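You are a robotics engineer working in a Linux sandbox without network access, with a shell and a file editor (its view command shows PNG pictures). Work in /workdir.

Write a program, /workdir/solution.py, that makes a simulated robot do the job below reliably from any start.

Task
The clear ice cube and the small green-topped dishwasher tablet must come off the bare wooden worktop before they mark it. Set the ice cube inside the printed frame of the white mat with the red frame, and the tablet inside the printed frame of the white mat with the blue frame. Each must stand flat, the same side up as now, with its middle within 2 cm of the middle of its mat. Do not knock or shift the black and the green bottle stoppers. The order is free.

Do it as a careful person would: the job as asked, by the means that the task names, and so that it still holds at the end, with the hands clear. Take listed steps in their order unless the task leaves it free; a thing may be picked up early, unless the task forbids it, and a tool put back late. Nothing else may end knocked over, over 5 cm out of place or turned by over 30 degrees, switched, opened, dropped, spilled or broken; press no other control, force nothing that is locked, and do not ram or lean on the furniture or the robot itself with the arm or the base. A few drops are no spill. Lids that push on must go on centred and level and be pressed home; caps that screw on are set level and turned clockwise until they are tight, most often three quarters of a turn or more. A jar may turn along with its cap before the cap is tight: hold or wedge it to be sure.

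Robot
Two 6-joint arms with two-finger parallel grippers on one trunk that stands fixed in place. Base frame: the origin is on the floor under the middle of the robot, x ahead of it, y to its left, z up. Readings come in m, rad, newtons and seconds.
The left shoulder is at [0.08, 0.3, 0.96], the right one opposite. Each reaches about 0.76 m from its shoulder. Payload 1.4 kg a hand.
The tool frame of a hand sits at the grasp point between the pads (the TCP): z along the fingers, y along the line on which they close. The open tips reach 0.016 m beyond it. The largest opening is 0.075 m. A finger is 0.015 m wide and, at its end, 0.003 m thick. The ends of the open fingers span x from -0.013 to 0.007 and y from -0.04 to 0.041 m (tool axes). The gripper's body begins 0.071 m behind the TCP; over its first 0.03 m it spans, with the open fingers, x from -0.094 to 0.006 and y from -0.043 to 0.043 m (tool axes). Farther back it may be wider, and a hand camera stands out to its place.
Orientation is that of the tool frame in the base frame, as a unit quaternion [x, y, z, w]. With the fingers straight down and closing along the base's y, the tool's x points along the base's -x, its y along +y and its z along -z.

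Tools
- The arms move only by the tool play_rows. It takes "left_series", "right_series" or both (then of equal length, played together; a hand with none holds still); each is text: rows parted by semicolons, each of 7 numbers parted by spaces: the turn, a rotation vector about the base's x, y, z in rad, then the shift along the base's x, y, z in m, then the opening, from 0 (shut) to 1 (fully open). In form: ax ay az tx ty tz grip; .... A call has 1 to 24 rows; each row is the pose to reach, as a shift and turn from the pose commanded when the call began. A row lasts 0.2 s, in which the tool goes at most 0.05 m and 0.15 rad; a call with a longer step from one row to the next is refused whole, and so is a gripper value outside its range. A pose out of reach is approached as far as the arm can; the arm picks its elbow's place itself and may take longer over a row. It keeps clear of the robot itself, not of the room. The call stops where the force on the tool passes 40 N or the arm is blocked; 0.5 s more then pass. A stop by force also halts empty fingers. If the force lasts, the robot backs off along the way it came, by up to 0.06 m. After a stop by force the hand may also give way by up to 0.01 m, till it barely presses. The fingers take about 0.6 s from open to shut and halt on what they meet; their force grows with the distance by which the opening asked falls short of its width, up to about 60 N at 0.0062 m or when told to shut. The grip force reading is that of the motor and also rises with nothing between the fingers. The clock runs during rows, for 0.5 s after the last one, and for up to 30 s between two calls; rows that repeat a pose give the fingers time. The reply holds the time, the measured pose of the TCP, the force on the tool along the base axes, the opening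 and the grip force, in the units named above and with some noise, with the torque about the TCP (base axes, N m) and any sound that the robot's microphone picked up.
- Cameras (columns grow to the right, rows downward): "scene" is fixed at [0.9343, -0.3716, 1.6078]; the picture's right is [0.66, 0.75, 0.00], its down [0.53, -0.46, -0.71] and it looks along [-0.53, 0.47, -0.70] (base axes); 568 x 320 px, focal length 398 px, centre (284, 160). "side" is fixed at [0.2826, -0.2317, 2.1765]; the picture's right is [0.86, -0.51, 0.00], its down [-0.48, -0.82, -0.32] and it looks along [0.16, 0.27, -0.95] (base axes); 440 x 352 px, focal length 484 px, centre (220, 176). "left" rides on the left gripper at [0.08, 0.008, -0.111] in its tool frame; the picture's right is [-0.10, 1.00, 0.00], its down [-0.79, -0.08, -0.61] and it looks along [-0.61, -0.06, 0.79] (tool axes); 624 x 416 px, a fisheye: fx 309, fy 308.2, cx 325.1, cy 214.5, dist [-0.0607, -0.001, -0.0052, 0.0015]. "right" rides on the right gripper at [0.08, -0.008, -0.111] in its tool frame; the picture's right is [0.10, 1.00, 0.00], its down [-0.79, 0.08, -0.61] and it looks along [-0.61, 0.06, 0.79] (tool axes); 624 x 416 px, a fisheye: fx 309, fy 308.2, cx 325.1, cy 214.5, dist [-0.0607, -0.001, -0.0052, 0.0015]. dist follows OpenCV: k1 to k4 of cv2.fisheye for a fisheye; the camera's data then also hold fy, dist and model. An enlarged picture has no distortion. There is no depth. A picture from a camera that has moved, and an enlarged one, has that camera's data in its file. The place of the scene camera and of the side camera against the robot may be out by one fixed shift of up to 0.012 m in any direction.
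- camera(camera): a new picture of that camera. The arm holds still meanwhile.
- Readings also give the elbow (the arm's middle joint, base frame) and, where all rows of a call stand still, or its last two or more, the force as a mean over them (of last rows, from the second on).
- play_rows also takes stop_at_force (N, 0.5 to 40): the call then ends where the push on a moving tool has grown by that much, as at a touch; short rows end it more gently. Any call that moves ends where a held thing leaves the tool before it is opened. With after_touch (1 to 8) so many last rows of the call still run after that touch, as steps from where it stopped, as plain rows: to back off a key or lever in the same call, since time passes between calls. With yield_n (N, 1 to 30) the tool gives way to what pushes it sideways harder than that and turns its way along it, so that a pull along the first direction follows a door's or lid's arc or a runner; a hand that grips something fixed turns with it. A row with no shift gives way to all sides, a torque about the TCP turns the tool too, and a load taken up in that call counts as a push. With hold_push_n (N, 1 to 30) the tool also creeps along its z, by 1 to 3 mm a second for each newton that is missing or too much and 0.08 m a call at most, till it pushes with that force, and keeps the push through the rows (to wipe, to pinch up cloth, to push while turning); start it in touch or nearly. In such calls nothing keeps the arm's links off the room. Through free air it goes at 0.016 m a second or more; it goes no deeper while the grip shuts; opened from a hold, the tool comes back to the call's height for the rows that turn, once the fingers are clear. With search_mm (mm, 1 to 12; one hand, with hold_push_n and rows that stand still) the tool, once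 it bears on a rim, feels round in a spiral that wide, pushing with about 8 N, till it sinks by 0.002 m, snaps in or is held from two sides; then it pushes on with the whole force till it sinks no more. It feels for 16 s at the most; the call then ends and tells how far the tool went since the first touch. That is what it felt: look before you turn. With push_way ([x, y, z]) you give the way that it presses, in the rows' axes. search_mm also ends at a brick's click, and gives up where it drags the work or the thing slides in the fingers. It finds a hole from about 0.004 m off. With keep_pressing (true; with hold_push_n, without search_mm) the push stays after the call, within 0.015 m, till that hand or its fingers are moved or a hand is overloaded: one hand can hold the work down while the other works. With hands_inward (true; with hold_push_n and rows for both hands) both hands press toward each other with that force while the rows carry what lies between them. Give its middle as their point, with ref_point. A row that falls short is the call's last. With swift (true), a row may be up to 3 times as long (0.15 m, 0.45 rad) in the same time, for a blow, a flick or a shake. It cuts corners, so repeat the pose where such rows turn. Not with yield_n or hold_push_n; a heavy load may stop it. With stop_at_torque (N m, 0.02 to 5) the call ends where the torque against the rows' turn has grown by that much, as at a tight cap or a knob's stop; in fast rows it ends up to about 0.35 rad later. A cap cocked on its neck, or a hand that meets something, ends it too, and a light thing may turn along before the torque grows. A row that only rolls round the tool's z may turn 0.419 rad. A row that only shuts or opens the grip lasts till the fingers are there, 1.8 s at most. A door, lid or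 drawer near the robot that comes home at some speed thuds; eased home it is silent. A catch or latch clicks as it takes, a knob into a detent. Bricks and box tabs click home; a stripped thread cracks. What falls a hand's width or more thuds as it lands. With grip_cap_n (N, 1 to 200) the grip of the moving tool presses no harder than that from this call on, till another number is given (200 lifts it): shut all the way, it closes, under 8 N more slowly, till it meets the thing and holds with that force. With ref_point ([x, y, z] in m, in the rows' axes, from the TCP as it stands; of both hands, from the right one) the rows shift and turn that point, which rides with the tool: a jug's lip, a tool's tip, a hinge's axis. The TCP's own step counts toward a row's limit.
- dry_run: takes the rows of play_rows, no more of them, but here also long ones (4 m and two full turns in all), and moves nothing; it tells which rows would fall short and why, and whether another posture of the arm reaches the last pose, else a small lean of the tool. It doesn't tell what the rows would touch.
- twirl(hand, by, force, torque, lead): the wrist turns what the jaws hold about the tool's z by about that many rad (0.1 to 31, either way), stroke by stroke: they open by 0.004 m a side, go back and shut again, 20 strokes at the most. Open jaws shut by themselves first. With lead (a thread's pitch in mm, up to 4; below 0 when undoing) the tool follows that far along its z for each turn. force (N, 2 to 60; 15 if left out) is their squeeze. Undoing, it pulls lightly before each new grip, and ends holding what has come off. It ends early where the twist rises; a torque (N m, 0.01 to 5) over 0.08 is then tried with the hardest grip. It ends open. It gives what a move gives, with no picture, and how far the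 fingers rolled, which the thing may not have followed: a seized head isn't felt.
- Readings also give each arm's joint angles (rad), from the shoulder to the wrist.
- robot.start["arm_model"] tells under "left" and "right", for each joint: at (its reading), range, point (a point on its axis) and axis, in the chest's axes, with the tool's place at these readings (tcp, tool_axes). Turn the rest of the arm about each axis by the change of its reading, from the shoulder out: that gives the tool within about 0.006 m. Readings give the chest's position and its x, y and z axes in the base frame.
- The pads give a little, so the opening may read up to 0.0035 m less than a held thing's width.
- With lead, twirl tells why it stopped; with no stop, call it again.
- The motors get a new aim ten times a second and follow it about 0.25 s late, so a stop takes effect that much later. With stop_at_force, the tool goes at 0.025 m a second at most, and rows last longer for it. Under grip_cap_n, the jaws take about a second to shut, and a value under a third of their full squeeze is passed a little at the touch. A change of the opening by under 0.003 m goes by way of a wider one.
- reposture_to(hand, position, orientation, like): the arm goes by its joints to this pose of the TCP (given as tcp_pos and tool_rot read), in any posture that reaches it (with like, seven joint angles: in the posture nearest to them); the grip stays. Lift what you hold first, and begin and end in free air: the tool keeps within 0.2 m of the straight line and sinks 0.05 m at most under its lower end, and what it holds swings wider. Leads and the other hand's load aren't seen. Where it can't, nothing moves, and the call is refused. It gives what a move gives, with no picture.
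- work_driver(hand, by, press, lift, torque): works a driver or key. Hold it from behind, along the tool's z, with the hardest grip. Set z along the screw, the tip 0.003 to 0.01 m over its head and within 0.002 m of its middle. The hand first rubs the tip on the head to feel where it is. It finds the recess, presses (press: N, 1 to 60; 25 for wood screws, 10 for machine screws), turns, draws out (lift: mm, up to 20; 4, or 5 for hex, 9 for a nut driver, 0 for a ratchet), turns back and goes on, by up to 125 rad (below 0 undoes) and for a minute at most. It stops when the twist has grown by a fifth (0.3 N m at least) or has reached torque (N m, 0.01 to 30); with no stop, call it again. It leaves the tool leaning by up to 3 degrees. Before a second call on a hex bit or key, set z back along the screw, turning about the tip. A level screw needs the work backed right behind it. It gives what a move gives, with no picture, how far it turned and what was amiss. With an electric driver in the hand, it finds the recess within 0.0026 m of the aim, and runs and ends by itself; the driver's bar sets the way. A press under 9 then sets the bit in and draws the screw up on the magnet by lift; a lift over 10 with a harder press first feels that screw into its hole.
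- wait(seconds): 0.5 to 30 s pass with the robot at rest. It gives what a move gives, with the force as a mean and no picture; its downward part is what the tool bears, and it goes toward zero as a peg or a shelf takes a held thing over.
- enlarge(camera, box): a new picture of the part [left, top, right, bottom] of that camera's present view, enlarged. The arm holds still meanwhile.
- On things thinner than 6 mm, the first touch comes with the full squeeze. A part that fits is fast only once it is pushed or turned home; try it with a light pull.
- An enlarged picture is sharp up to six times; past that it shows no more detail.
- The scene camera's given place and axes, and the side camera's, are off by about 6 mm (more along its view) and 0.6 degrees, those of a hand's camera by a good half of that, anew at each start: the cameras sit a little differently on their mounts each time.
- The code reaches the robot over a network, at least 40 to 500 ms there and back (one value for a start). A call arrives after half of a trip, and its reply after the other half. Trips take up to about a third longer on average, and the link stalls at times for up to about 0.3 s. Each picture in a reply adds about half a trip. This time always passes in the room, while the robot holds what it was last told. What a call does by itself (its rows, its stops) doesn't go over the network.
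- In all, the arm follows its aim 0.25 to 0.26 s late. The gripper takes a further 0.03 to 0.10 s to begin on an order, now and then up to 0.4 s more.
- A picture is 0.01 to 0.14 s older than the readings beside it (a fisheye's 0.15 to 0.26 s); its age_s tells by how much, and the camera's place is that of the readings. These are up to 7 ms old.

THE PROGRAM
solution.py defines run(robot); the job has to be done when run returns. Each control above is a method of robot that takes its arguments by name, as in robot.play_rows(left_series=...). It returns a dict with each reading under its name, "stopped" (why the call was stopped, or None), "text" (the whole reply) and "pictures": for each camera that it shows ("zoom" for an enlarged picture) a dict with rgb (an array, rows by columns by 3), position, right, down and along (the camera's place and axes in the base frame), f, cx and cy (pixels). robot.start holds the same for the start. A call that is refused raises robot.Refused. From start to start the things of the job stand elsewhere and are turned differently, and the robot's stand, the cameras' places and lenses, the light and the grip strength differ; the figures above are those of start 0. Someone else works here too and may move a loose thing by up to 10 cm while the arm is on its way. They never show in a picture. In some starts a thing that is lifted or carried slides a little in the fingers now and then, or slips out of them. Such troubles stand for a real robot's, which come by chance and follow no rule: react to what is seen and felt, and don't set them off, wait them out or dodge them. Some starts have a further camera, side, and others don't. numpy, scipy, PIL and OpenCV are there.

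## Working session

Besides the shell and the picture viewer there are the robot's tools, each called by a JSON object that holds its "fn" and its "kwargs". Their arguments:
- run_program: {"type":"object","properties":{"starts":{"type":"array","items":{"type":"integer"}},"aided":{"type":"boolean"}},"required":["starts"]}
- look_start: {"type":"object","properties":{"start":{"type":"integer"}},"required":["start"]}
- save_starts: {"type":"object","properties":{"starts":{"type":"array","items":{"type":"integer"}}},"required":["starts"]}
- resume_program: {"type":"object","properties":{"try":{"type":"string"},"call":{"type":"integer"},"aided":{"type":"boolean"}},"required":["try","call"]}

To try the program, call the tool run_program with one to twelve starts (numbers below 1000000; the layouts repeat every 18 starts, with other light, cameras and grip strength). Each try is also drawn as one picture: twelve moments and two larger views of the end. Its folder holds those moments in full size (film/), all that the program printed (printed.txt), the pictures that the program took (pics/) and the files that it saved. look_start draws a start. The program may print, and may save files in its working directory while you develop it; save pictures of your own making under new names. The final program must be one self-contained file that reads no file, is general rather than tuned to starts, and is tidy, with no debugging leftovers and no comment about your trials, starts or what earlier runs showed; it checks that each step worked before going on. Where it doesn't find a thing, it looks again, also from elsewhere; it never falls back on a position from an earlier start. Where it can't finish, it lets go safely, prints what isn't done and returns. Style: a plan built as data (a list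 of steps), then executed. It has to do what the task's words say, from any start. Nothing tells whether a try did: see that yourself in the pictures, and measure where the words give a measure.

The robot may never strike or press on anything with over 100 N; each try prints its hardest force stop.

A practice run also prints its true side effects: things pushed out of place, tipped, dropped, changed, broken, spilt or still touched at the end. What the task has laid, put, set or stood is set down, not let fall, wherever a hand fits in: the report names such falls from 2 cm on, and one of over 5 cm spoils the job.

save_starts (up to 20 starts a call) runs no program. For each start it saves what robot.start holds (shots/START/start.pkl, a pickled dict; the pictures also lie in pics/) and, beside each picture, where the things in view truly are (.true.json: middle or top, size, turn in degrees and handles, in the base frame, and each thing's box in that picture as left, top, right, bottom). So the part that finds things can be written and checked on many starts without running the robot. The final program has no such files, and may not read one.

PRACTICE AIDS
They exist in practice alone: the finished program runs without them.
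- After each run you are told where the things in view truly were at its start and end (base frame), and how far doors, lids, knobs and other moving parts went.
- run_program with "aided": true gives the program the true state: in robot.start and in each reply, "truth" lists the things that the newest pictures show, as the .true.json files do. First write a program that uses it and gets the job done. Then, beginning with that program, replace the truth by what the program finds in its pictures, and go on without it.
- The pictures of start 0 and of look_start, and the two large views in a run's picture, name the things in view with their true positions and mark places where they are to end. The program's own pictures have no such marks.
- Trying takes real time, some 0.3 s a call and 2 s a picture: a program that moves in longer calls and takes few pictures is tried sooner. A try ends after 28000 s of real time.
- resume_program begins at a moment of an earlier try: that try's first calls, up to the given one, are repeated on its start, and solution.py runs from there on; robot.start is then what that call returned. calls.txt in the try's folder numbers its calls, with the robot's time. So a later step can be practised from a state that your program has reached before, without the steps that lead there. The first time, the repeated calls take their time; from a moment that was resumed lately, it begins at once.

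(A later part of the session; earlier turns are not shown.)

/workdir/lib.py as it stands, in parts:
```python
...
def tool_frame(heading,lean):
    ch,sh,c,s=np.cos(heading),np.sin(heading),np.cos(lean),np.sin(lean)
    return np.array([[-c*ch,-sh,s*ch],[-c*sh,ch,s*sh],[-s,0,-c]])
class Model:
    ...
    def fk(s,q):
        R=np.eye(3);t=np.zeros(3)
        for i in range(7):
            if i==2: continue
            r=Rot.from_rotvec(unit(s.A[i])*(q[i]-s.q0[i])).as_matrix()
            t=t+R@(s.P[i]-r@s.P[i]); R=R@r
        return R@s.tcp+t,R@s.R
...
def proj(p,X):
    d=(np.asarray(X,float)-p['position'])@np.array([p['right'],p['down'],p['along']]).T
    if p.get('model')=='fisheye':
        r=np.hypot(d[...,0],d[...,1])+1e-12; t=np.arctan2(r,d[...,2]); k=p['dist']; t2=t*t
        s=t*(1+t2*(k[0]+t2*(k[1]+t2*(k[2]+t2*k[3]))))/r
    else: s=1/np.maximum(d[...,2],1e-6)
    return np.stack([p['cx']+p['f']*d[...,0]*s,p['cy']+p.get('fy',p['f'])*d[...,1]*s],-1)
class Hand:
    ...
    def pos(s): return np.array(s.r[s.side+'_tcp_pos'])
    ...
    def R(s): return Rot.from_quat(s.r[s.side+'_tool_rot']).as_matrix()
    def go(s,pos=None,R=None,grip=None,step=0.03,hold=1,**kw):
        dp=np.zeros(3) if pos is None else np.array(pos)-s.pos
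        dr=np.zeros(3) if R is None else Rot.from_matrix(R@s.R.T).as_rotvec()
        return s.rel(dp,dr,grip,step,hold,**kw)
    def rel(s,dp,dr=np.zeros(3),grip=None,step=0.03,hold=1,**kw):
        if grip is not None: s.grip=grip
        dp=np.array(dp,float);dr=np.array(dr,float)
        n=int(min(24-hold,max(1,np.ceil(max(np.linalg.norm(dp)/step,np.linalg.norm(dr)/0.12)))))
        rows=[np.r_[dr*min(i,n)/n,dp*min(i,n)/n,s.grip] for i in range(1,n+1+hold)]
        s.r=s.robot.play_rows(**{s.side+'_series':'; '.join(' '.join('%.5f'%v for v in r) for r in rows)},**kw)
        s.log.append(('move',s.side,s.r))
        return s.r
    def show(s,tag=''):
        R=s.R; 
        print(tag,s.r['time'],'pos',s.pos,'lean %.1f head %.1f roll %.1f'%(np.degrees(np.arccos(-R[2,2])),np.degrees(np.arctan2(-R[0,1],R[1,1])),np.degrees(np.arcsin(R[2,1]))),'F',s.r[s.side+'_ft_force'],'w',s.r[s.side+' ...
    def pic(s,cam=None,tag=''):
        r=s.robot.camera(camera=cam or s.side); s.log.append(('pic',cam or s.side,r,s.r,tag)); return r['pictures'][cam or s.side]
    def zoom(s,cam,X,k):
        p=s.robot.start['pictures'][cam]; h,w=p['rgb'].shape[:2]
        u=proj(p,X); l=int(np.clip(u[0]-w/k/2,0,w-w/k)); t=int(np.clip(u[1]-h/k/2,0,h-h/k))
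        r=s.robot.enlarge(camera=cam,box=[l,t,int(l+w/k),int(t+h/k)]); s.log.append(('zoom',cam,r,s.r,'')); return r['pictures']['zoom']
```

```bash
cd /workdir; cat > mont.py <<'E'
import sys,cv2,numpy as np,glob
def mont(files,out,cols=3,w=624,h=416):
    ims=[]
    for f in files:
        im=cv2.imread(f) if isinstance(f,str) else f
        k=min(w/im.shape[1],h/im.shape[0]); im=cv2.resize(im,None,fx=k,fy=k,interpolation=cv2.INTER_AREA if k<1 else cv2.INTER_CUBIC)
        c=np.zeros((h,w,3),np.uint8); c[:im.shape[0],:im.shape[1]]=im[:h,:w]
        if isinstance(f,str): cv2.putText(c,f.split('/')[-1],(5,15),0,0.5,(0,255,255),1)
        ims.append(c)
    while len(ims)%cols: ims.append(np.zeros((h,w,3),np.uint8))
    cv2.imwrite(out,np.vstack([np.hstack(ims[i:i+cols]) for i in range(0,len(ims),cols)]))
if __name__=='__main__': mont(sys.argv[2:],'v/a.png',int(sys.argv[1]))
E
python3 mont.py 3 $(ls runs/003_start3/pics/*.png | grep -v /000)
```

```text
(no output)
```

View /workdir/v/a.png

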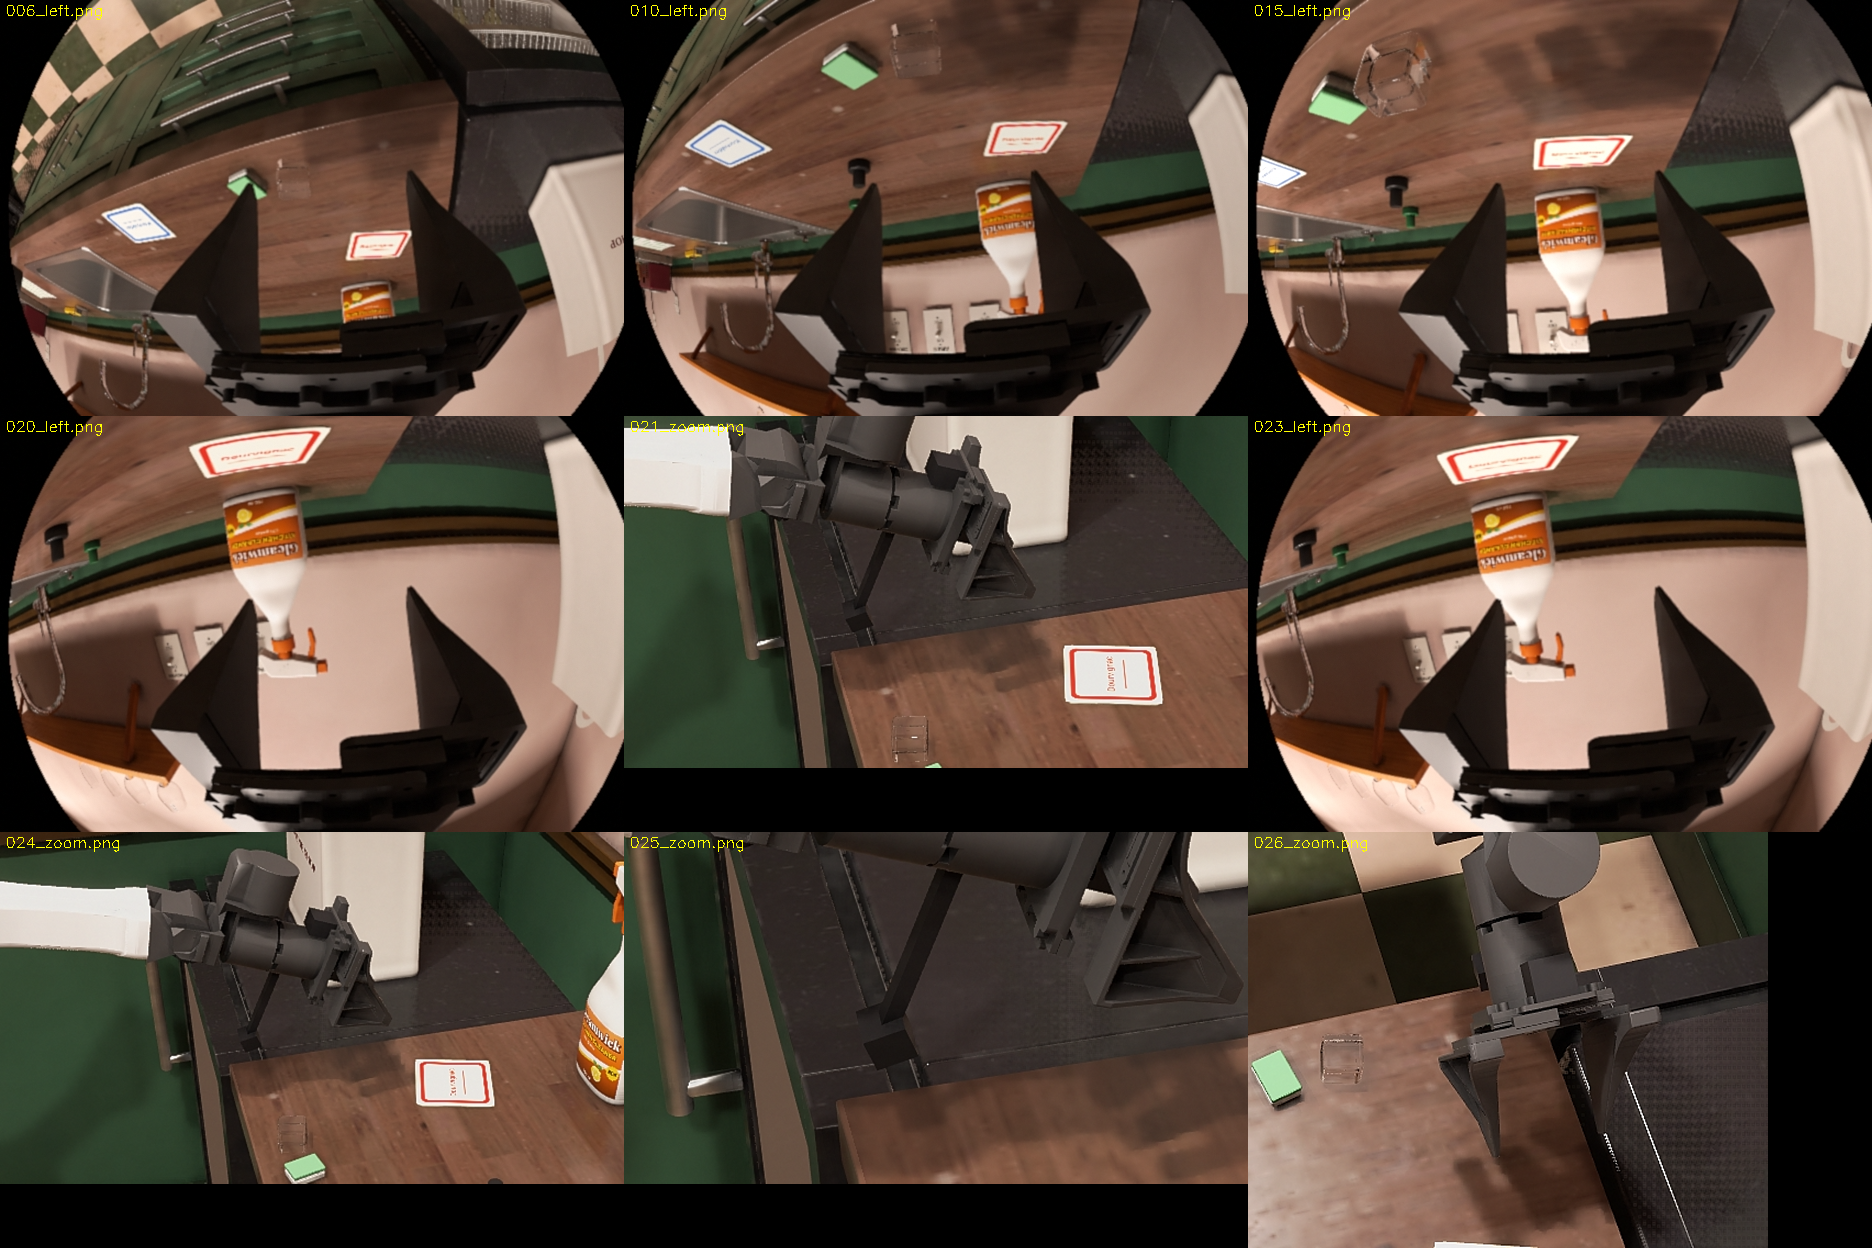

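```bash
cd /workdir; cat > solution.py <<'E'
import sys; sys.path.insert(0,'/workdir')
from lib import *
def run(robot):
    log=[]; h=Hand(robot,'left',log); d=np.radians
    h.go(h.pos+[-0.02,0,0.12]); h.show('up')
    for lean,p in ((40,[0.6,0.26,1.05]),(68,[0.76,0.28,1.02])):
        hd=np.arctan2(p[1]-0.3,p[0]-0.06)
        for k in range(2):
            h.go(p,tool_frame(hd,d(lean))); h.show(str(p))
    for k in range(16):
        z=h.pos[2]
        h.rel([0,0,-0.006],step=0.006); h.show('down')
        if k%4==3: h.pic()
        if h.r['stopped'] or h.r['left_ft_force'][2]>15: break
    h.pic(); h.zoom('scene',h.pos+[-0.07,0,0],2);h.zoom('scene',h.pos+[-0.12,0,-0.02],5); h.zoom('side',h.pos+[-0.07,0,0],3)
    h.rel([0,0,0.08]); h.show()
    pickle.dump(log,open('log.pkl','wb'))
E
```

```text
(no output)
```

{"fn": "run_program", "kwargs": {"starts": [3], "aided": true}}

```text
start 3: the program ran to its end; ended at 30 s after 30 calls; force stops 0; side effects: none; picture: runs/004_start3/film.png
truly, at the start (base frame, m): ice cube middle [0.619, 0.181, 0.926], turned 76.0 degrees; beer mat middle [0.836, 0.244, 0.911], turned 73.0 degrees; dishwasher tablet middle [0.621, 0.127, 0.918], turned 14.0 degrees; beer mat middle [0.647, -0.082, 0.911], turned -94.0 degrees; bottle stopper middle [0.802, 0.027, 0.927], turned 28.0 degrees; bottle stopper middle [0.955, -0.073, 0.927], turned -96.0 degrees
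truly, at the end (base frame, m): ice cube middle [0.619, 0.181, 0.926], turned 76.0 degrees; beer mat middle [0.836, 0.244, 0.911], turned 73.0 degrees; dishwasher tablet middle [0.621, 0.127, 0.918], turned 14.0 degrees; beer mat middle [0.647, -0.082, 0.911], turned -94.0 degrees; bottle stopper middle [0.802, 0.027, 0.927], turned 28.0 degrees; bottle stopper middle [0.955, -0.073, 0.927], turned -96.0 degrees; spray bottle middle [1.02, 0.2, 1.045], turned -90.0 degrees; spray bottle trigger middle [1.02, 0.237, 1.135], turned to -0.0 degrees (shut 0.0, open 20.0); top left service counter drawer middle [0.822, 0.089, 0.779], slid to -0.0 (shut 0.0, open 0.475); paper bag middle [0.82, 0.68, 1.025]; second left service counter drawer middle [0.822, 0.089, 0.635], slid to 0.0 (shut 0.0, open 0.475)
truly, parts that move: top left service counter drawer slides from 0 (shut) to 475 (open) mm: -0 at the start, -0 to -0 on the way, -0 at the end; spray bottle trigger turns from 0 (shut) to 20 (open) degrees: -0 at the start, -0 to -0 on the way, -0 at the end; second left service counter drawer slides from 0 (shut) to 475 (open) mm: 0 at the start, 0 to 0 on the way, 0 at the end
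 0.0, 0.545, 0.356, 1.571, -0.003] None
down 10.9 pos [0.7625 0.2829 0.9919] lean 66.7 head -1.4 roll 0.2 F [7.1, -0.4, 0.7] w 0.0752 0.0 q [0.024, 1.056, 0.0, 0.606, 0.316, 1.571, -0.003] None
down 12.0 pos [0.7621 0.2841 0.9869] lean 66.7 head -1.4 roll 0.1 F [8.6, 0.3, 0.7] w 0.0752 0.1 q [0.023, 1.045, 0.0, 0.649, 0.283, 1.571, -0.003] None
down 13.1 pos [0.7629 0.2852 0.9828] lean 66.9 head -1.3 roll 0.2 F [8.6, -0.8, 0.3] w 0.0752 0.0 q [0.021, 1.044, 0.0, 0.67, 0.26, 1.569, -0.003] None
down 14.5 pos [0.7626 0.2854 0.9765] lean 66.9 head -1.3 roll 0.2 F [6.6, -0.5, -0.2] w 0.0752 0.0 q [0.021, 1.038, 0.0, 0.703, 0.232, 1.569, -0.003] None
down 15.6 pos [0.7621 0.2851 0.9708] lean 66.9 head -1.3 roll 0.2 F [5.4, 0.6, 0.0] w 0.0752 0.0 q [0.021, 1.031, 0.0, 0.74, 0.202, 1.569, -0.003] None
down 16.7 pos [0.7615 0.2853 0.9633] lean 66.8 head -1.3 roll 0.2 F [16.5, -1.1, 0.9] w 0.0752 0.1 q [0.021, 1.028, 0.0, 0.775, 0.173, 1.569, -0.003] None
down 17.8 pos [0.7629 0.2853 0.9625] lean 67.3 head -1.4 roll 0.2 F [7.6, 0.1, 0.5] w 0.0752 0.1 q [0.021, 1.028, 0.0, 0.785, 0.152, 1.569, -0.003] None
down 19.3 pos [0.7626 0.2855 0.9597] lean 67.6 head -1.3 roll 0.2 F [10.6, -1.2, 3.0] w 0.0752 0.0 q [0.021, 1.021, 0.0, 0.815, 0.127, 1.569, -0.003] None
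down 20.4 pos [0.7625 0.2857 0.9599] lean 67.8 head -1.3 roll 0.2 F [14.0, -1.1, 6.4] w 0.0752 0.0 q [0.021, 1.018, 0.0, 0.824, 0.117, 1.569, -0.003] None
down 21.4 pos [0.7619 0.2853 0.9614] lean 68.5 head -1.3 roll 0.1 F [6.8, -0.6, 4.5] w 0.0752 0.1 q [0.021, 1.004, 0.0, 0.852, 0.091, 1.569, -0.003] None
down 22.6 pos [0.762  0.2852 0.961 ] lean 68.5 head -1.4 roll 0.1 F [2.2, -0.1, 5.0] w 0.0752 0.0 q [0.021, 1.005, 0.0, 0.852, 0.091, 1.569, -0.003] None
down 24.0 pos [0.7618 0.2852 0.9618] lean 68.9 head -1.4 roll 0.1 F [5.0, 0.3, 8.1] w 0.0752 0.0 q [0.021, 0.997, 0.0, 0.873, 0.07, 1.569, -0.003] None
down 25.1 pos [0.7618 0.285  0.9622] lean 69.2 head -1.4 roll 0.2 F [8.1, -0.8, 9.3] w 0.0752 0.0 q [0.021, 0.993, 0.0, 0.878, 0.063, 1.569, -0.003] None
down 26.2 pos [0.7619 0.2854 0.9617] lean 69.2 head -1.3 roll 0.2 F [6.2, -0.4, 12.1] w 0.0752 0.0 q [0.021, 0.993, 0.0, 0.883, 0.058, 1.569, -0.003] None
down 27.3 pos [0.7612 0.2853 0.9633] lean 69.9 head -1.4 roll 0.2 F [2.0, -0.8, 12.5] w 0.0752 0.0 q [0.021, 0.981, 0.0, 0.908, 0.033, 1.569, -0.003] None
 30.3 pos [0.7608 0.2852 1.0089] lean 68.6 head -1.4 roll 0.2 F [-1.8, -0.9, -1.3] w 0.0752 0.1 q [0.021, 1.009, 0.0, 0.656, 0.278, 1.569, -0.003] None
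```

```bash
cd /workdir; d=$(ls -d runs/* | tail -1); cat $d/printed.txt; python3 mont.py 3 $(ls $d/pics/*.png | grep -v /000)
```

```text
up 1.8 pos [0.3768 0.2997 1.0027] lean 0.9 head -0.6 roll 0.5 F [0.0, 0.3, -2.2] w 0.0752 0.1 q [0.007, 0.367, 0.0, 1.302, 1.487, 1.58, -0.005] None
[0.6, 0.26, 1.05] 4.3 pos [0.5961 0.2641 1.0563] lean 40.9 head -3.9 roll -0.2 F [-7.6, 1.2, -2.5] w 0.0752 0.0 q [0.065, 0.654, 0.0, 0.759, 1.014, 1.569, 0.002] None
[0.6, 0.26, 1.05] 5.5 pos [0.6021 0.2594 1.0503] lean 40.2 head -4.3 roll -0.0 F [-6.4, 0.8, -3.5] w 0.0752 0.0 q [0.075, 0.705, 0.0, 0.693, 1.042, 1.569, 0.002] None
[0.76, 0.28, 1.02] 7.6 pos [0.7602 0.2701 1.0204] lean 67.8 head -2.2 roll 0.2 F [-10.1, -0.5, -2.1] w 0.0752 0.1 q [0.045, 1.068, 0.0, 0.482, 0.408, 1.58, -0.002] None
[0.76, 0.28, 1.02] 8.7 pos [0.7607 0.2821 1.0208] lean 67.8 head -1.5 roll 0.3 F [-1.9, -0.3, -0.2] w 0.0752 0.1 q [0.026, 1.07, 0.0, 0.48, 0.41, 1.573, -0.003] None
down 9.8 pos [0.7628 0.2831 1.0036] lean 67.2 head -1.5 roll 0.2 F [14.6, -1.1, 0.7] w 0.0752 0.0 q [0.024, 1.066, 0.0, 0.545, 0.356, 1.571, -0.003] None
down 10.9 pos [0.7625 0.2829 0.9919] lean 66.7 head -1.4 roll 0.2 F [7.1, -0.4, 0.7] w 0.0752 0.0 q [0.024, 1.056, 0.0, 0.606, 0.316, 1.571, -0.003] None
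down 12.0 pos [0.7621 0.2841 0.9869] lean 66.7 head -1.4 roll 0.1 F [8.6, 0.3, 0.7] w 0.0752 0.1 q [0.023, 1.045, 0.0, 0.649, 0.283, 1.571, -0.003] None
down 13.1 pos [0.7629 0.2852 0.9828] lean 66.9 head -1.3 roll 0.2 F [8.6, -0.8, 0.3] w 0.0752 0.0 q [0.021, 1.044, 0.0, 0.67, 0.26, 1.569, -0.003] None
down 14.5 pos [0.7626 0.2854 0.9765] lean 66.9 head -1.3 roll 0.2 F [6.6, -0.5, -0.2] w 0.0752 0.0 q [0.021, 1.038, 0.0, 0.703, 0.232, 1.569, -0.003] None
down 15.6 pos [0.7621 0.2851 0.9708] lean 66.9 head -1.3 roll 0.2 F [5.4, 0.6, 0.0] w 0.0752 0.0 q [0.021, 1.031, 0.0, 0.74, 0.202, 1.569, -0.003] None
down 16.7 pos [0.7615 0.2853 0.9633] lean 66.8 head -1.3 roll 0.2 F [16.5, -1.1, 0.9] w 0.0752 0.1 q [0.021, 1.028, 0.0, 0.775, 0.173, 1.569, -0.003] None
down 17.8 pos [0.7629 0.2853 0.9625] lean 67.3 head -1.4 roll 0.2 F [7.6, 0.1, 0.5] w 0.0752 0.1 q [0.021, 1.028, 0.0, 0.785, 0.152, 1.569, -0.003] None
down 19.3 pos [0.7626 0.2855 0.9597] lean 67.6 head -1.3 roll 0.2 F [10.6, -1.2, 3.0] w 0.0752 0.0 q [0.021, 1.021, 0.0, 0.815, 0.127, 1.569, -0.003] None
down 20.4 pos [0.7625 0.2857 0.9599] lean 67.8 head -1.3 roll 0.2 F [14.0, -1.1, 6.4] w 0.0752 0.0 q [0.021, 1.018, 0.0, 0.824, 0.117, 1.569, -0.003] None
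down 21.4 pos [0.7619 0.2853 0.9614] lean 68.5 head -1.3 roll 0.1 F [6.8, -0.6, 4.5] w 0.0752 0.1 q [0.021, 1.004, 0.0, 0.852, 0.091, 1.569, -0.003] None
down 22.6 pos [0.762  0.2852 0.961 ] lean 68.5 head -1.4 roll 0.1 F [2.2, -0.1, 5.0] w 0.0752 0.0 q [0.021, 1.005, 0.0, 0.852, 0.091, 1.569, -0.003] None
down 24.0 pos [0.7618 0.2852 0.9618] lean 68.9 head -1.4 roll 0.1 F [5.0, 0.3, 8.1] w 0.0752 0.0 q [0.021, 0.997, 0.0, 0.873, 0.07, 1.569, -0.003] None
down 25.1 pos [0.7618 0.285  0.9622] lean 69.2 head -1.4 roll 0.2 F [8.1, -0.8, 9.3] w 0.0752 0.0 q [0.021, 0.993, 0.0, 0.878, 0.063, 1.569, -0.003] None
down 26.2 pos [0.7619 0.2854 0.9617] lean 69.2 head -1.3 roll 0.2 F [6.2, -0.4, 12.1] w 0.0752 0.0 q [0.021, 0.993, 0.0, 0.883, 0.058, 1.569, -0.003] None
down 27.3 pos [0.7612 0.2853 0.9633] lean 69.9 head -1.4 roll 0.2 F [2.0, -0.8, 12.5] w 0.0752 0.0 q [0.021, 0.981, 0.0, 0.908, 0.033, 1.569, -0.003] None
 30.3 pos [0.7608 0.2852 1.0089] lean 68.6 head -1.4 roll 0.2 F [-1.8, -0.9, -1.3] w 0.0752 0.1 q [0.021, 1.009, 0.0, 0.656, 0.278, 1.569, -0.003] None
```

View /workdir/v/a.png

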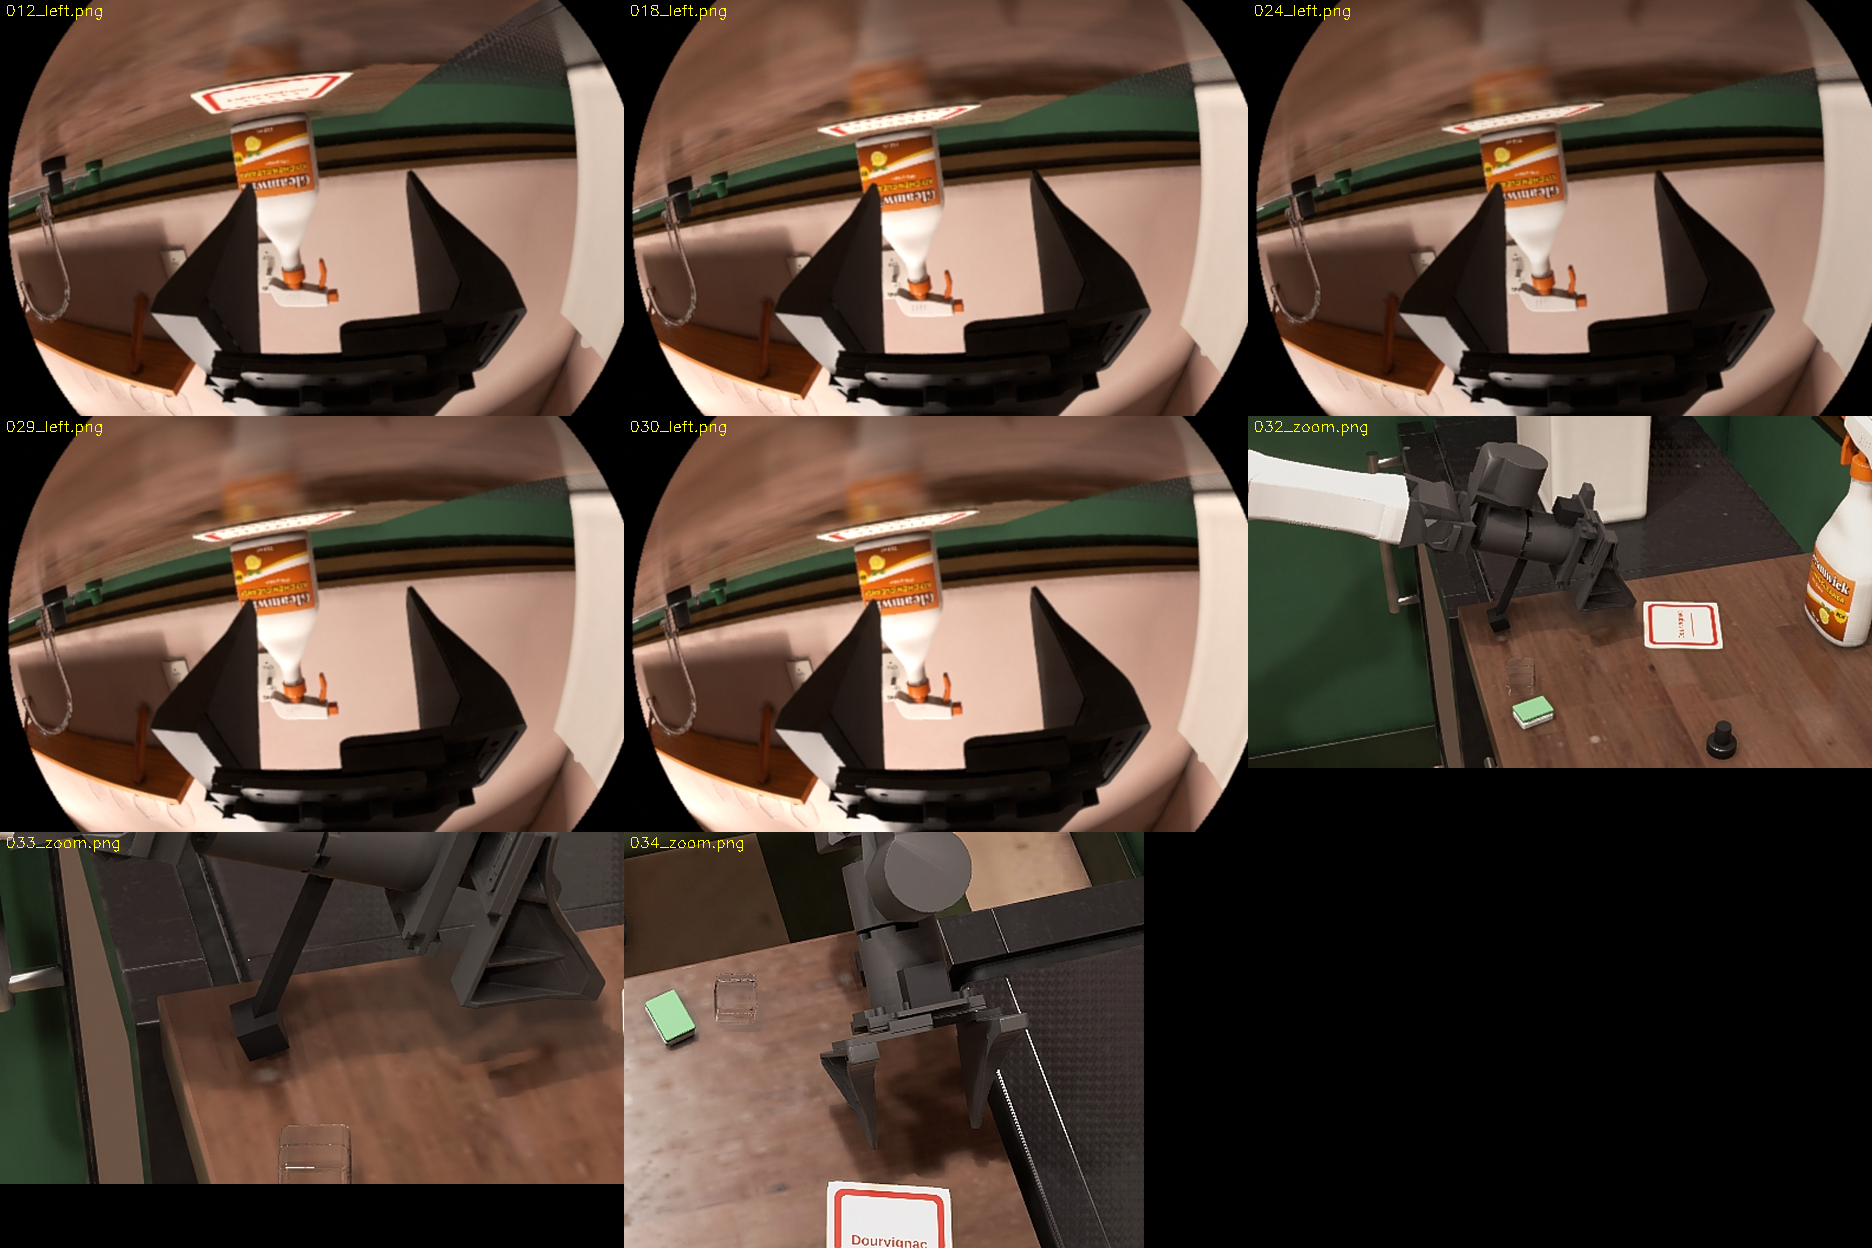

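{"fn": "save_starts", "kwargs": {"starts": [18,19,20,21,22,23,24,25,26,27,28,29,30,31,32,33,34,35,1003,50021]}}

```text
shots/18: start.pkl, pics/000_scene.true.json, pics/000_right.true.json, pics/000_left.true.json, pics/000_side.true.json
shots/19: start.pkl, pics/000_scene.true.json, pics/000_right.true.json, pics/000_left.true.json, pics/000_side.true.json
shots/20: start.pkl, pics/000_scene.true.json, pics/000_right.true.json, pics/000_left.true.json, pics/000_side.true.json
shots/21: start.pkl, pics/000_scene.true.json, pics/000_right.true.json, pics/000_left.true.json, pics/000_side.true.json
shots/22: start.pkl, pics/000_scene.true.json, pics/000_right.true.json, pics/000_left.true.json, pics/000_side.true.json
shots/23: start.pkl, pics/000_scene.true.json, pics/000_right.true.json, pics/000_left.true.json, pics/000_side.true.json
shots/24: start.pkl, pics/000_scene.true.json, pics/000_right.true.json, pics/000_left.true.json, pics/000_side.true.json
shots/25: start.pkl, pics/000_scene.true.json, pics/000_right.true.json, pics/000_left.true.json, pics/000_side.true.json
shots/26: start.pkl, pics/000_scene.true.json, pics/000_right.true.json, pics/000_left.true.json, pics/000_side.true.json
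shots/27: start.pkl, pics/000_scene.true.json, pics/000_right.true.json, pics/000_left.true.json, pics/000_side.true.json
shots/28: start.pkl, pics/000_scene.true.json, pics/000_right.true.json, pics/000_left.true.json, pics/000_side.true.json
shots/29: start.pkl, pics/000_scene.true.json, pics/000_right.true.json, pics/000_left.true.json, pics/000_side.true.json
shots/30: start.pkl, pics/000_scene.true.json, pics/000_right.true.json, pics/000_left.true.json, pics/000_side.true.json
shots/31: start.pkl, pics/000_scene.true.json, pics/000_right.true.json, pics/000_left.true.json, pics/000_side.true.json
shots/32: start.pkl, pics/000_scene.true.json, pics/000_right.true.json, pics/000_left.true.json, pics/000_side.true.json
shots/33: start.pkl, pics/000_scene.true.json, pics/000_right.true.json, pics/000_left.true.json, pics/000_side.true.json
shots/34: start.pkl, pics/000_scene.true.json, pics/000_right.true.json, pics/000_left.true.json, pics/000_side.true.json
shots/35: start.pkl, pics/000_scene.true.json, pics/000_right.true.json, pics/000_left.true.json, pics/000_side.true.json
shots/1003: start.pkl, pics/000_scene.true.json, pics/000_right.true.json, pics/000_left.true.json, pics/000_side.true.json
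shots/50021: start.pkl, pics/000_scene.true.json, pics/000_right.true.json, pics/000_left.true.json, pics/000_side.true.json
```

```bash
cd /workdir; python3 - <<'E'
from lib import *
import glob
np.set_printoptions(precision=4,suppress=True,linewidth=200)
for i in sorted(int(x.split('/')[1]) for x in glob.glob('shots/*')):
    s=pickle.load(open(f'shots/{i}/start.pkl','rb'))
    p=s['pictures']['left']; R=Rot.from_quat(s['left_tool_rot']).as_matrix()
    tr=json.load(open(f'shots/{i}/pics/000_scene.true.json'))['things']
    ice=[t for t in tr if t['name']=='ice cube']
    print(i,i%18,R.T@(p['position']-s['left_tcp_pos']),R.T@p['along'],p['f'],p['cx'],p['cy'],{c:(round(q['f']),q['position'].round(2).tolist()) for c,q in s['pictures'].items() if c in('scene','side')},ice and ice[0]['centre'])
E
```

```text
0 0 [ 0.0811  0.0068 -0.1107] [-0.6102 -0.0617  0.7898] 309.0 325.1 214.5 {'scene': (398, [0.93, -0.37, 1.61]), 'side': (484, [0.28, -0.23, 2.18])} [0.557, -0.002, 0.926]
1 1 [ 0.0798  0.0069 -0.1105] [-0.6113 -0.059   0.7893] 309.0 325.1 214.5 {'scene': (327, [0.08, -0.61, 1.65]), 'side': (353, [0.57, -0.23, 1.9])} [0.455, -0.011, 0.926]
2 2 [ 0.0801  0.0067 -0.1105] [-0.6095 -0.0594  0.7906] 309.0 325.1 214.5 {'scene': (304, [0.3, -0.53, 1.63]), 'side': (373, [0.64, 0.21, 1.87])} [0.524, 0.23, 0.926]
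3 3 [ 0.0813  0.009  -0.1106] [-0.6094 -0.0594  0.7907] 309.0 325.1 214.5 {'scene': (440, [0.47, -0.63, 1.63]), 'side': (363, [1.01, -0.0, 1.87])} [0.619, 0.181, 0.926]
4 4 [ 0.081   0.0066 -0.1105] [-0.6089 -0.0588  0.791 ] 309.0 325.1 214.5 {'scene': (424, [0.9, 0.6, 1.56]), 'side': (432, [0.77, 0.1, 1.86])} [0.605, 0.153, 0.926]
5 5 [ 0.0793  0.0076 -0.1107] [-0.6085 -0.06    0.7912] 309.0 325.1 214.5 {'scene': (440, [0.38, -0.68, 2.01]), 'side': (378, [0.38, 0.19, 1.86])} [0.46, 0.039, 0.926]
6 6 [ 0.0804  0.0073 -0.1109] [-0.6088 -0.0605  0.791 ] 309.0 325.1 214.5 {'scene': (432, [0.7, 0.71, 1.48]), 'side': (462, [0.8, 0.01, 1.87])} [0.667, 0.059, 0.926]
7 7 [ 0.0798  0.0081 -0.1108] [-0.6087 -0.0596  0.7911] 309.0 325.1 214.5 {'scene': (349, [0.84, -0.31, 1.71]), 'side': (484, [0.28, 0.02, 1.83])} [0.544, 0.144, 0.926]
8 8 [ 0.0808  0.0091 -0.1106] [-0.6097 -0.0609  0.7903] 309.0 325.1 214.5 {'scene': (440, [0.07, -0.94, 1.67]), 'side': (454, [0.3, -0.22, 2.04])} [0.547, -0.378, 0.926]
9 9 [ 0.081   0.0085 -0.1108] [-0.6097 -0.0605  0.7904] 309.0 325.1 214.5 {'scene': (323, [0.21, 0.52, 1.59]), 'side': (451, [0.45, -0.06, 1.86])} [0.614, 0.056, 0.926]
10 10 [ 0.0791  0.0078 -0.1109] [-0.6102 -0.0592  0.79  ] 309.0 325.1 214.5 {'scene': (435, [0.4, -0.57, 1.65]), 'side': (484, [0.18, -0.02, 1.83])} [0.583, 0.031, 0.926]
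11 11 [ 0.0806  0.0076 -0.1108] [-0.6084 -0.061   0.7913] 309.0 325.1 214.5 {'scene': (435, [0.52, 0.54, 1.72]), 'side': (484, [0.41, -0.16, 1.86])} [0.729, 0.171, 0.926]
12 12 [ 0.0813  0.0088 -0.1107] [-0.6083 -0.0604  0.7915] 309.0 325.1 214.5 {'scene': (440, [0.25, -0.88, 1.78]), 'side': (419, [0.31, 0.13, 1.84])} [0.59, -0.063, 0.926]
13 13 [ 0.0792  0.008  -0.1106] [-0.6089 -0.0619  0.7909] 309.0 325.1 214.5 {'scene': (440, [0.09, -0.43, 1.8]), 'side': (484, [0.12, 0.06, 2.26])} [0.631, 0.087, 0.926]
14 14 [ 0.081   0.0067 -0.1107] [-0.6097 -0.0566  0.7906] 309.0 325.1 214.5 {'scene': (391, [0.8, -0.65, 1.51]), 'side': (484, [0.57, 0.09, 1.88])} [0.62, -0.09, 0.926]
15 15 [ 0.081   0.007  -0.1109] [-0.6079 -0.0595  0.7917] 309.0 325.1 214.5 {'scene': (440, [0.4, -0.53, 1.71]), 'side': (482, [0.8, 0.18, 1.84])} [0.598, 0.064, 0.926]
16 16 [ 0.0793  0.0077 -0.1104] [-0.6106 -0.0582  0.7898] 309.0 325.1 214.5 {'scene': (372, [0.61, -0.46, 1.71]), 'side': (464, [0.7, 0.25, 1.79])} [0.535, -0.028, 0.926]
17 17 [ 0.0815  0.0071 -0.1107] [-0.6087 -0.0584  0.7911] 309.0 325.1 214.5 {'scene': (440, [0.86, 0.59, 1.5]), 'side': (484, [0.51, 0.21, 1.86])} [0.657, -0.093, 0.926]
18 0 [ 0.0801  0.0065 -0.1106] [-0.6089 -0.0585  0.7911] 309.0 325.1 214.5 {'scene': (440, [0.93, 0.49, 1.55]), 'side': (446, [0.48, -0.18, 1.85])} [0.557, -0.002, 0.926]
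19 1 [ 0.0812  0.0087 -0.1105] [-0.6097 -0.0612  0.7903] 309.0 325.1 214.5 {'scene': (392, [0.68, -0.57, 1.72]), 'side': (328, [0.29, 0.06, 1.91])} [0.455, -0.011, 0.926]
20 2 [ 0.0811  0.0065 -0.1109] [-0.6081 -0.0593  0.7917] 309.0 325.1 214.5 {'scene': (366, [0.56, -0.63, 1.56]), 'side': (411, [0.65, 0.12, 1.88])} [0.524, 0.23, 0.926]
21 3 [ 0.0805  0.0071 -0.1108] [-0.6089 -0.0584  0.7911] 309.0 325.1 214.5 {'scene': (428, [0.64, 0.71, 1.58]), 'side': (388, [0.68, 0.1, 1.93])} [0.619, 0.181, 0.926]
22 4 [ 0.0804  0.0088 -0.1104] [-0.6094 -0.0592  0.7906] 309.0 325.1 214.5 {'scene': (400, [0.68, 0.71, 1.54]), 'side': (435, [0.81, -0.0, 1.85])} [0.605, 0.153, 0.926]
23 5 [ 0.0804  0.0066 -0.1105] [-0.6101 -0.0586  0.7901] 309.0 325.1 214.5 {'scene': (343, [0.7, -0.44, 1.72]), 'side': (425, [0.43, 0.19, 1.87])} [0.46, 0.039, 0.926]
24 6 [ 0.0813  0.0085 -0.1107] [-0.6079 -0.0587  0.7919] 309.0 325.1 214.5 {'scene': (327, [0.29, -0.51, 1.65]), 'side': (415, [0.49, 0.29, 1.83])} [0.667, 0.059, 0.926]
25 7 [ 0.0803  0.0088 -0.1103] [-0.612  -0.0601  0.7886] 309.0 325.1 214.5 {'scene': (356, [0.69, 0.57, 1.6]), 'side': (396, [0.51, -0.18, 1.84])} [0.544, 0.144, 0.926]
26 8 [ 0.0797  0.0081 -0.1105] [-0.6102 -0.0607  0.7899] 309.0 325.1 214.5 {'scene': (417, [0.01, -0.65, 1.86]), 'side': (435, [0.33, -0.18, 2.04])} [0.547, -0.378, 0.926]
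27 9 [ 0.0812  0.0091 -0.1107] [-0.61   -0.0613  0.79  ] 309.0 325.1 214.5 {'scene': (423, [0.42, 0.66, 1.52]), 'side': (462, [0.37, 0.1, 1.85])} [0.614, 0.056, 0.926]
28 10 [ 0.0804  0.0092 -0.1106] [-0.6105 -0.0577  0.79  ] 309.0 325.1 214.5 {'scene': (440, [0.31, 0.46, 1.72]), 'side': (484, [0.07, -0.08, 2.16])} [0.583, 0.031, 0.926]
29 11 [ 0.0794  0.0091 -0.1109] [-0.6088 -0.0602  0.7909] 309.0 325.1 214.5 {'scene': (440, [0.18, -0.83, 1.79]), 'side': (410, [0.72, 0.16, 1.87])} [0.729, 0.171, 0.926]
30 12 [ 0.079   0.0077 -0.1109] [-0.6095 -0.0612  0.7905] 309.0 325.1 214.5 {'scene': (354, [0.55, 0.54, 1.71]), 'side': (484, [0.75, 0.01, 2.25])} [0.59, -0.063, 0.926]
31 13 [ 0.0809  0.0068 -0.1104] [-0.61   -0.0603  0.7902] 309.0 325.1 214.5 {'scene': (313, [0.03, -0.59, 1.65]), 'side': (484, [0.73, 0.02, 1.94])} [0.631, 0.087, 0.926]
32 14 [ 0.0795  0.0085 -0.1106] [-0.6085 -0.0588  0.7914] 309.0 325.1 214.5 {'scene': (386, [0.74, -0.61, 1.58]), 'side': (484, [0.65, 0.25, 1.84])} [0.62, -0.09, 0.926]
33 15 [ 0.0791  0.0076 -0.1108] [-0.607  -0.061   0.7924] 309.0 325.1 214.5 {'scene': (440, [0.6, 0.62, 1.62]), 'side': (457, [0.47, 0.06, 1.9])} [0.598, 0.064, 0.926]
34 16 [ 0.0794  0.008  -0.1103] [-0.6085 -0.0582  0.7914] 309.0 325.1 214.5 {'scene': (440, [0.89, 0.4, 1.63]), 'side': (427, [0.29, -0.12, 1.82])} [0.535, -0.028, 0.926]
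35 17 [ 0.0791  0.0076 -0.1106] [-0.6083 -0.0588  0.7915] 309.0 325.1 214.5 {'scene': (440, [0.52, 0.62, 1.61]), 'side': (456, [0.69, -0.02, 1.86])} [0.657, -0.093, 0.926]
1003 13 [ 0.0806  0.0087 -0.1105] [-0.6098 -0.0604  0.7902] 309.0 325.1 214.5 {'scene': (440, [0.3, -0.82, 1.55]), 'side': (483, [0.27, -0.2, 1.94])} [0.631, 0.087, 0.926]
50021 17 [ 0.0814  0.0089 -0.1106] [-0.6103 -0.0606  0.79  ] 309.0 325.1 214.5 {'scene': (425, [0.9, 0.42, 1.64]), 'side': (466, [0.33, -0.19, 1.85])} [0.657, -0.093, 0.926]
```

```bash
cd /workdir; cat >> lib.py <<'E'

class Kin:
    """closed-form joints for the arm"""
    def __init__(s,start,side):
        m=start['arm_model'][side]; c=np.array(start['chest position'])
        P=np.array(m['point'])+c; A=np.array(m['axis']); s.q0=np.array(m['at']); s.lim=np.array(m['range'])
        R=np.array(m['tool_axes']).T; tcp=np.array(m['tcp'])+c
        s.base=P[0]; s.sh_r=np.hypot(*(P[1]-P[0])[:2]); s.sh_z=P[1][2]
        s.l1=np.linalg.norm(P[3]-P[1]); s.l2=np.linalg.norm(P[4]-P[3])
        W=P[6]+A[6]*((P[5]-P[6])@A[6]); s.l3=np.linalg.norm(W-P[4]); s.w=R.T@(W-tcp)
    def ik(s,p,R):
        W=p+R@s.w; d=W-s.base; hd=np.arctan2(d[1],d[0]); e=np.array([np.cos(hd),np.sin(hd),0]); n=np.cross(Z,e)
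        z=R[:,2]; swing=np.arcsin(z@n); pitch=np.arctan2(z@e,-z[2])
        r=np.hypot(d[0],d[1])-s.sh_r-s.l3*np.sin(pitch); h=W[2]+s.l3*np.cos(pitch)-s.sh_z
        D=np.hypot(r,h); a=-np.cos(pitch)*e-np.sin(pitch)*Z
        roll=np.arctan2(np.cross(a,R[:,0])@z,a@R[:,0])
        c=np.clip((D*D+s.l2**2-s.l1**2)/(2*D*s.l2),-1,1)
        fore=np.arctan2(h,r)-np.arccos(c)
        return dict(slack=s.l1+s.l2-D,hd=hd,swing=swing,roll=roll,bend=fore+np.pi/2-pitch)
E
python3 - <<'E'
from lib import *
s=pickle.load(open('shots/3/start.pkl','rb'))
k=Kin(s,'left'); print(k.__dict__); m=Model(s,'left')
for q in ([0.136, 0.684, 0.0, 0.613, 1.501, 1.569, -0.003],[0.021, 0.981, 0.0, 0.908, 0.033, 1.569, -0.003],[0.3,1.2,0,0.241,0.9,1.2,0.5]):
    print(q,k.ik(*m.fk(q)))
for lean in (0,10,20,30,35,40,45,50,55,58):
  out=[]
  for off in (0,15,30,45,60):
    for r in np.arange(0.8,0.3,-0.001):
        j=k.ik(np.array([0.06+r,0.3,0.93]),tool_frame(np.radians(off),np.radians(lean)))
        if j['slack']>0.004 and abs(j['bend'])<1.5: break
    out.append(round(r,3))
  print(lean,out)
E
```

```text
{'q0': array([ 0.00471,  0.46426,  0.     ,  1.62438,  1.05104,  1.579  ,
       -0.00436]), 'lim': array([[-2.58309,  3.01942],
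       [-1.53589,  2.05949],
       [ 0.     ,  0.     ],
       [ 0.03491,  3.05433],
       [-1.53589,  1.53589],
       [ 0.03491,  3.10669],
       [-2.05949,  2.05949]]), 'base': array([0.0598, 0.2999, 0.9192]), 'sh_r': np.float64(0.020000249998437518), 'sh_z': np.float64(0.9601), 'l1': np.float64(0.26394620664067137), 'l2': np.float64(0.25225142219618907), 'l3': np.float64(0.07407093096931835), 'w': array([-4.40485253e-02, -4.43138835e-05, -1.66260559e-01])}
[0.136, 0.684, 0.0, 0.613, 1.501, 1.569, -0.003] {'slack': np.float64(0.008928205527039879), 'hd': np.float64(-0.13598062634601696), 'swing': np.float64(-0.00190260148012399), 'roll': np.float64(0.002956084990568616), 'bend': np.float64(1.7414149971210426)}
[0.021, 0.981, 0.0, 0.908, 0.033, 1.569, -0.003] {'slack': np.float64(0.028480513695203435), 'hd': np.float64(-0.020982776362760195), 'swing': np.float64(-0.0019062060306137573), 'roll': np.float64(0.0029497652564739094), 'bend': np.float64(0.273387127506316)}
[0.3, 1.2, 0, 0.241, 0.9, 1.2, 0.5] {'slack': np.float64(1.6390970323243437e-06), 'hd': np.float64(-0.2999829126232389), 'swing': np.float64(-0.3709100564754697), 'roll': np.float64(-0.5000683252752695), 'bend': np.float64(1.1381184715819164)}
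0 [np.float64(0.36), np.float64(0.361), np.float64(0.365), np.float64(0.371), np.float64(0.38)]
10 [np.float64(0.454), np.float64(0.452), np.float64(0.449), np.float64(0.442), np.float64(0.431)]
20 [np.float64(0.525), np.float64(0.523), np.float64(0.515), np.float64(0.499), np.float64(0.475)]
30 [np.float64(0.573), np.float64(0.57), np.float64(0.561), np.float64(0.546), np.float64(0.513)]
35 [np.float64(0.596), np.float64(0.592), np.float64(0.581), np.float64(0.562), np.float64(0.53)]
40 [np.float64(0.619), np.float64(0.614), np.float64(0.601), np.float64(0.579), np.float64(0.547)]
45 [np.float64(0.641), np.float64(0.636), np.float64(0.621), np.float64(0.595), np.float64(0.559)]
50 [np.float64(0.662), np.float64(0.657), np.float64(0.64), np.float64(0.611), np.float64(0.57)]
55 [np.float64(0.682), np.float64(0.677), np.float64(0.659), np.float64(0.628), np.float64(0.582)]
58 [np.float64(0.694), np.float64(0.688), np.float64(0.669), np.float64(0.637), np.float64(0.589)]
```

```bash
cd /workdir; cat > solution.py <<'E'
import sys; sys.path.insert(0,'/workdir')
from lib import *
def strip(r):
    r=dict(r); return r
def tiles(p,k=3.0):
    h,w=p['rgb'].shape[:2]; side=int(w/k)
    g=np.stack(np.meshgrid(np.arange(0.35,0.88,0.02),np.arange(-0.62,0.45,0.02),[0.92]),-1).reshape(-1,3)
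    g=g[np.minimum(np.hypot(g[:,0]-0.06,g[:,1]-0.3),np.hypot(g[:,0]-0.06,g[:,1]+0.3))<0.8]
    u=proj(p,g); u=u[(u[:,0]>0)&(u[:,0]<w)&(u[:,1]>0)&(u[:,1]<h)]
    lo=u.min(0);hi=u.max(0); out=[]
    n=np.ceil((hi-lo-25)/(side-25)).astype(int)
    for a in np.linspace(lo[0],hi[0]-side,n[0]):
        for b in np.linspace(lo[1],hi[1]-side,n[1]):
            l=int(np.clip(a,0,w-side));t=int(np.clip(b,0,h-side))
            if ((u>[l+12,t+12])&(u<[l+side-12,t+side-12])).all(1).sum()>3: out.append([l,t,l+side,t+side])
    return out
def run(robot):
    log=[]; d=np.radians; s=robot.start
    H={a:Hand(robot,a,log) for a in('left','right')}; K={a:Kin(s,a) for a in H}
    log.append(('start',s))
    tr=s['truth']; T=[t for t in tr if t['name'] in('ice cube','dishwasher tablet','beer mat')]
    ice=[t for t in tr if t['name']=='ice cube'][0]
    for cam in('scene','side'):
        for b in tiles(s['pictures'][cam]):
            log.append(('tile',cam,robot.enlarge(camera=cam,box=b)))
        H['left'].zoom(cam,ice['centre'],6)
    for a,h in H.items():
        mine=[t for t in T if (np.hypot(*(t['centre'][:2]-K['left'].base[:2]))<np.hypot(*(t['centre'][:2]-K['right'].base[:2])))==(a=='left')]
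        if not mine: continue
        p0,R0=h.pos,h.R
        up=p0.copy(); up[2]=max(up[2],1.0); up[0]-=0.02*(p0[2]<0.95)
        h.go(up)
        for t in mine:
            c=np.array(t['centre']); v=c-K[a].base; hd=np.arctan2(v[1],v[0]); r=min(np.hypot(*v[:2]),0.69); e=np.array([np.cos(hd),np.sin(hd),0])
            c=K[a].base+e*r; c[2]=0.93
            for lean in range(30,54,2):
                if K[a].ik(c,tool_frame(hd,d(lean)))['slack']>0.01: break
            R=tool_frame(hd,d(lean))
            hi=c-0.05*e+0.09*Z; lo=c-0.025*e+0.04*Z
            for p in (hi,lo):
                h.go(p,R,hold=2); h.show(t['name']); im=h.pic(tag=t['name'])
                if t['name']=='ice cube':
                    u=proj(im,t['centre']); l=int(np.clip(u[0]-100,0,424)); tp=int(np.clip(u[1]-100,0,216))
                    log.append(('handzoom',a,robot.enlarge(camera=a,box=[l,tp,l+200,tp+200]),h.r))
            h.go(hi,R)
        h.go(up,R0); h.go(p0,R0)
    pickle.dump(log,open('log.pkl','wb'))
E
```

```text
(no output)
```

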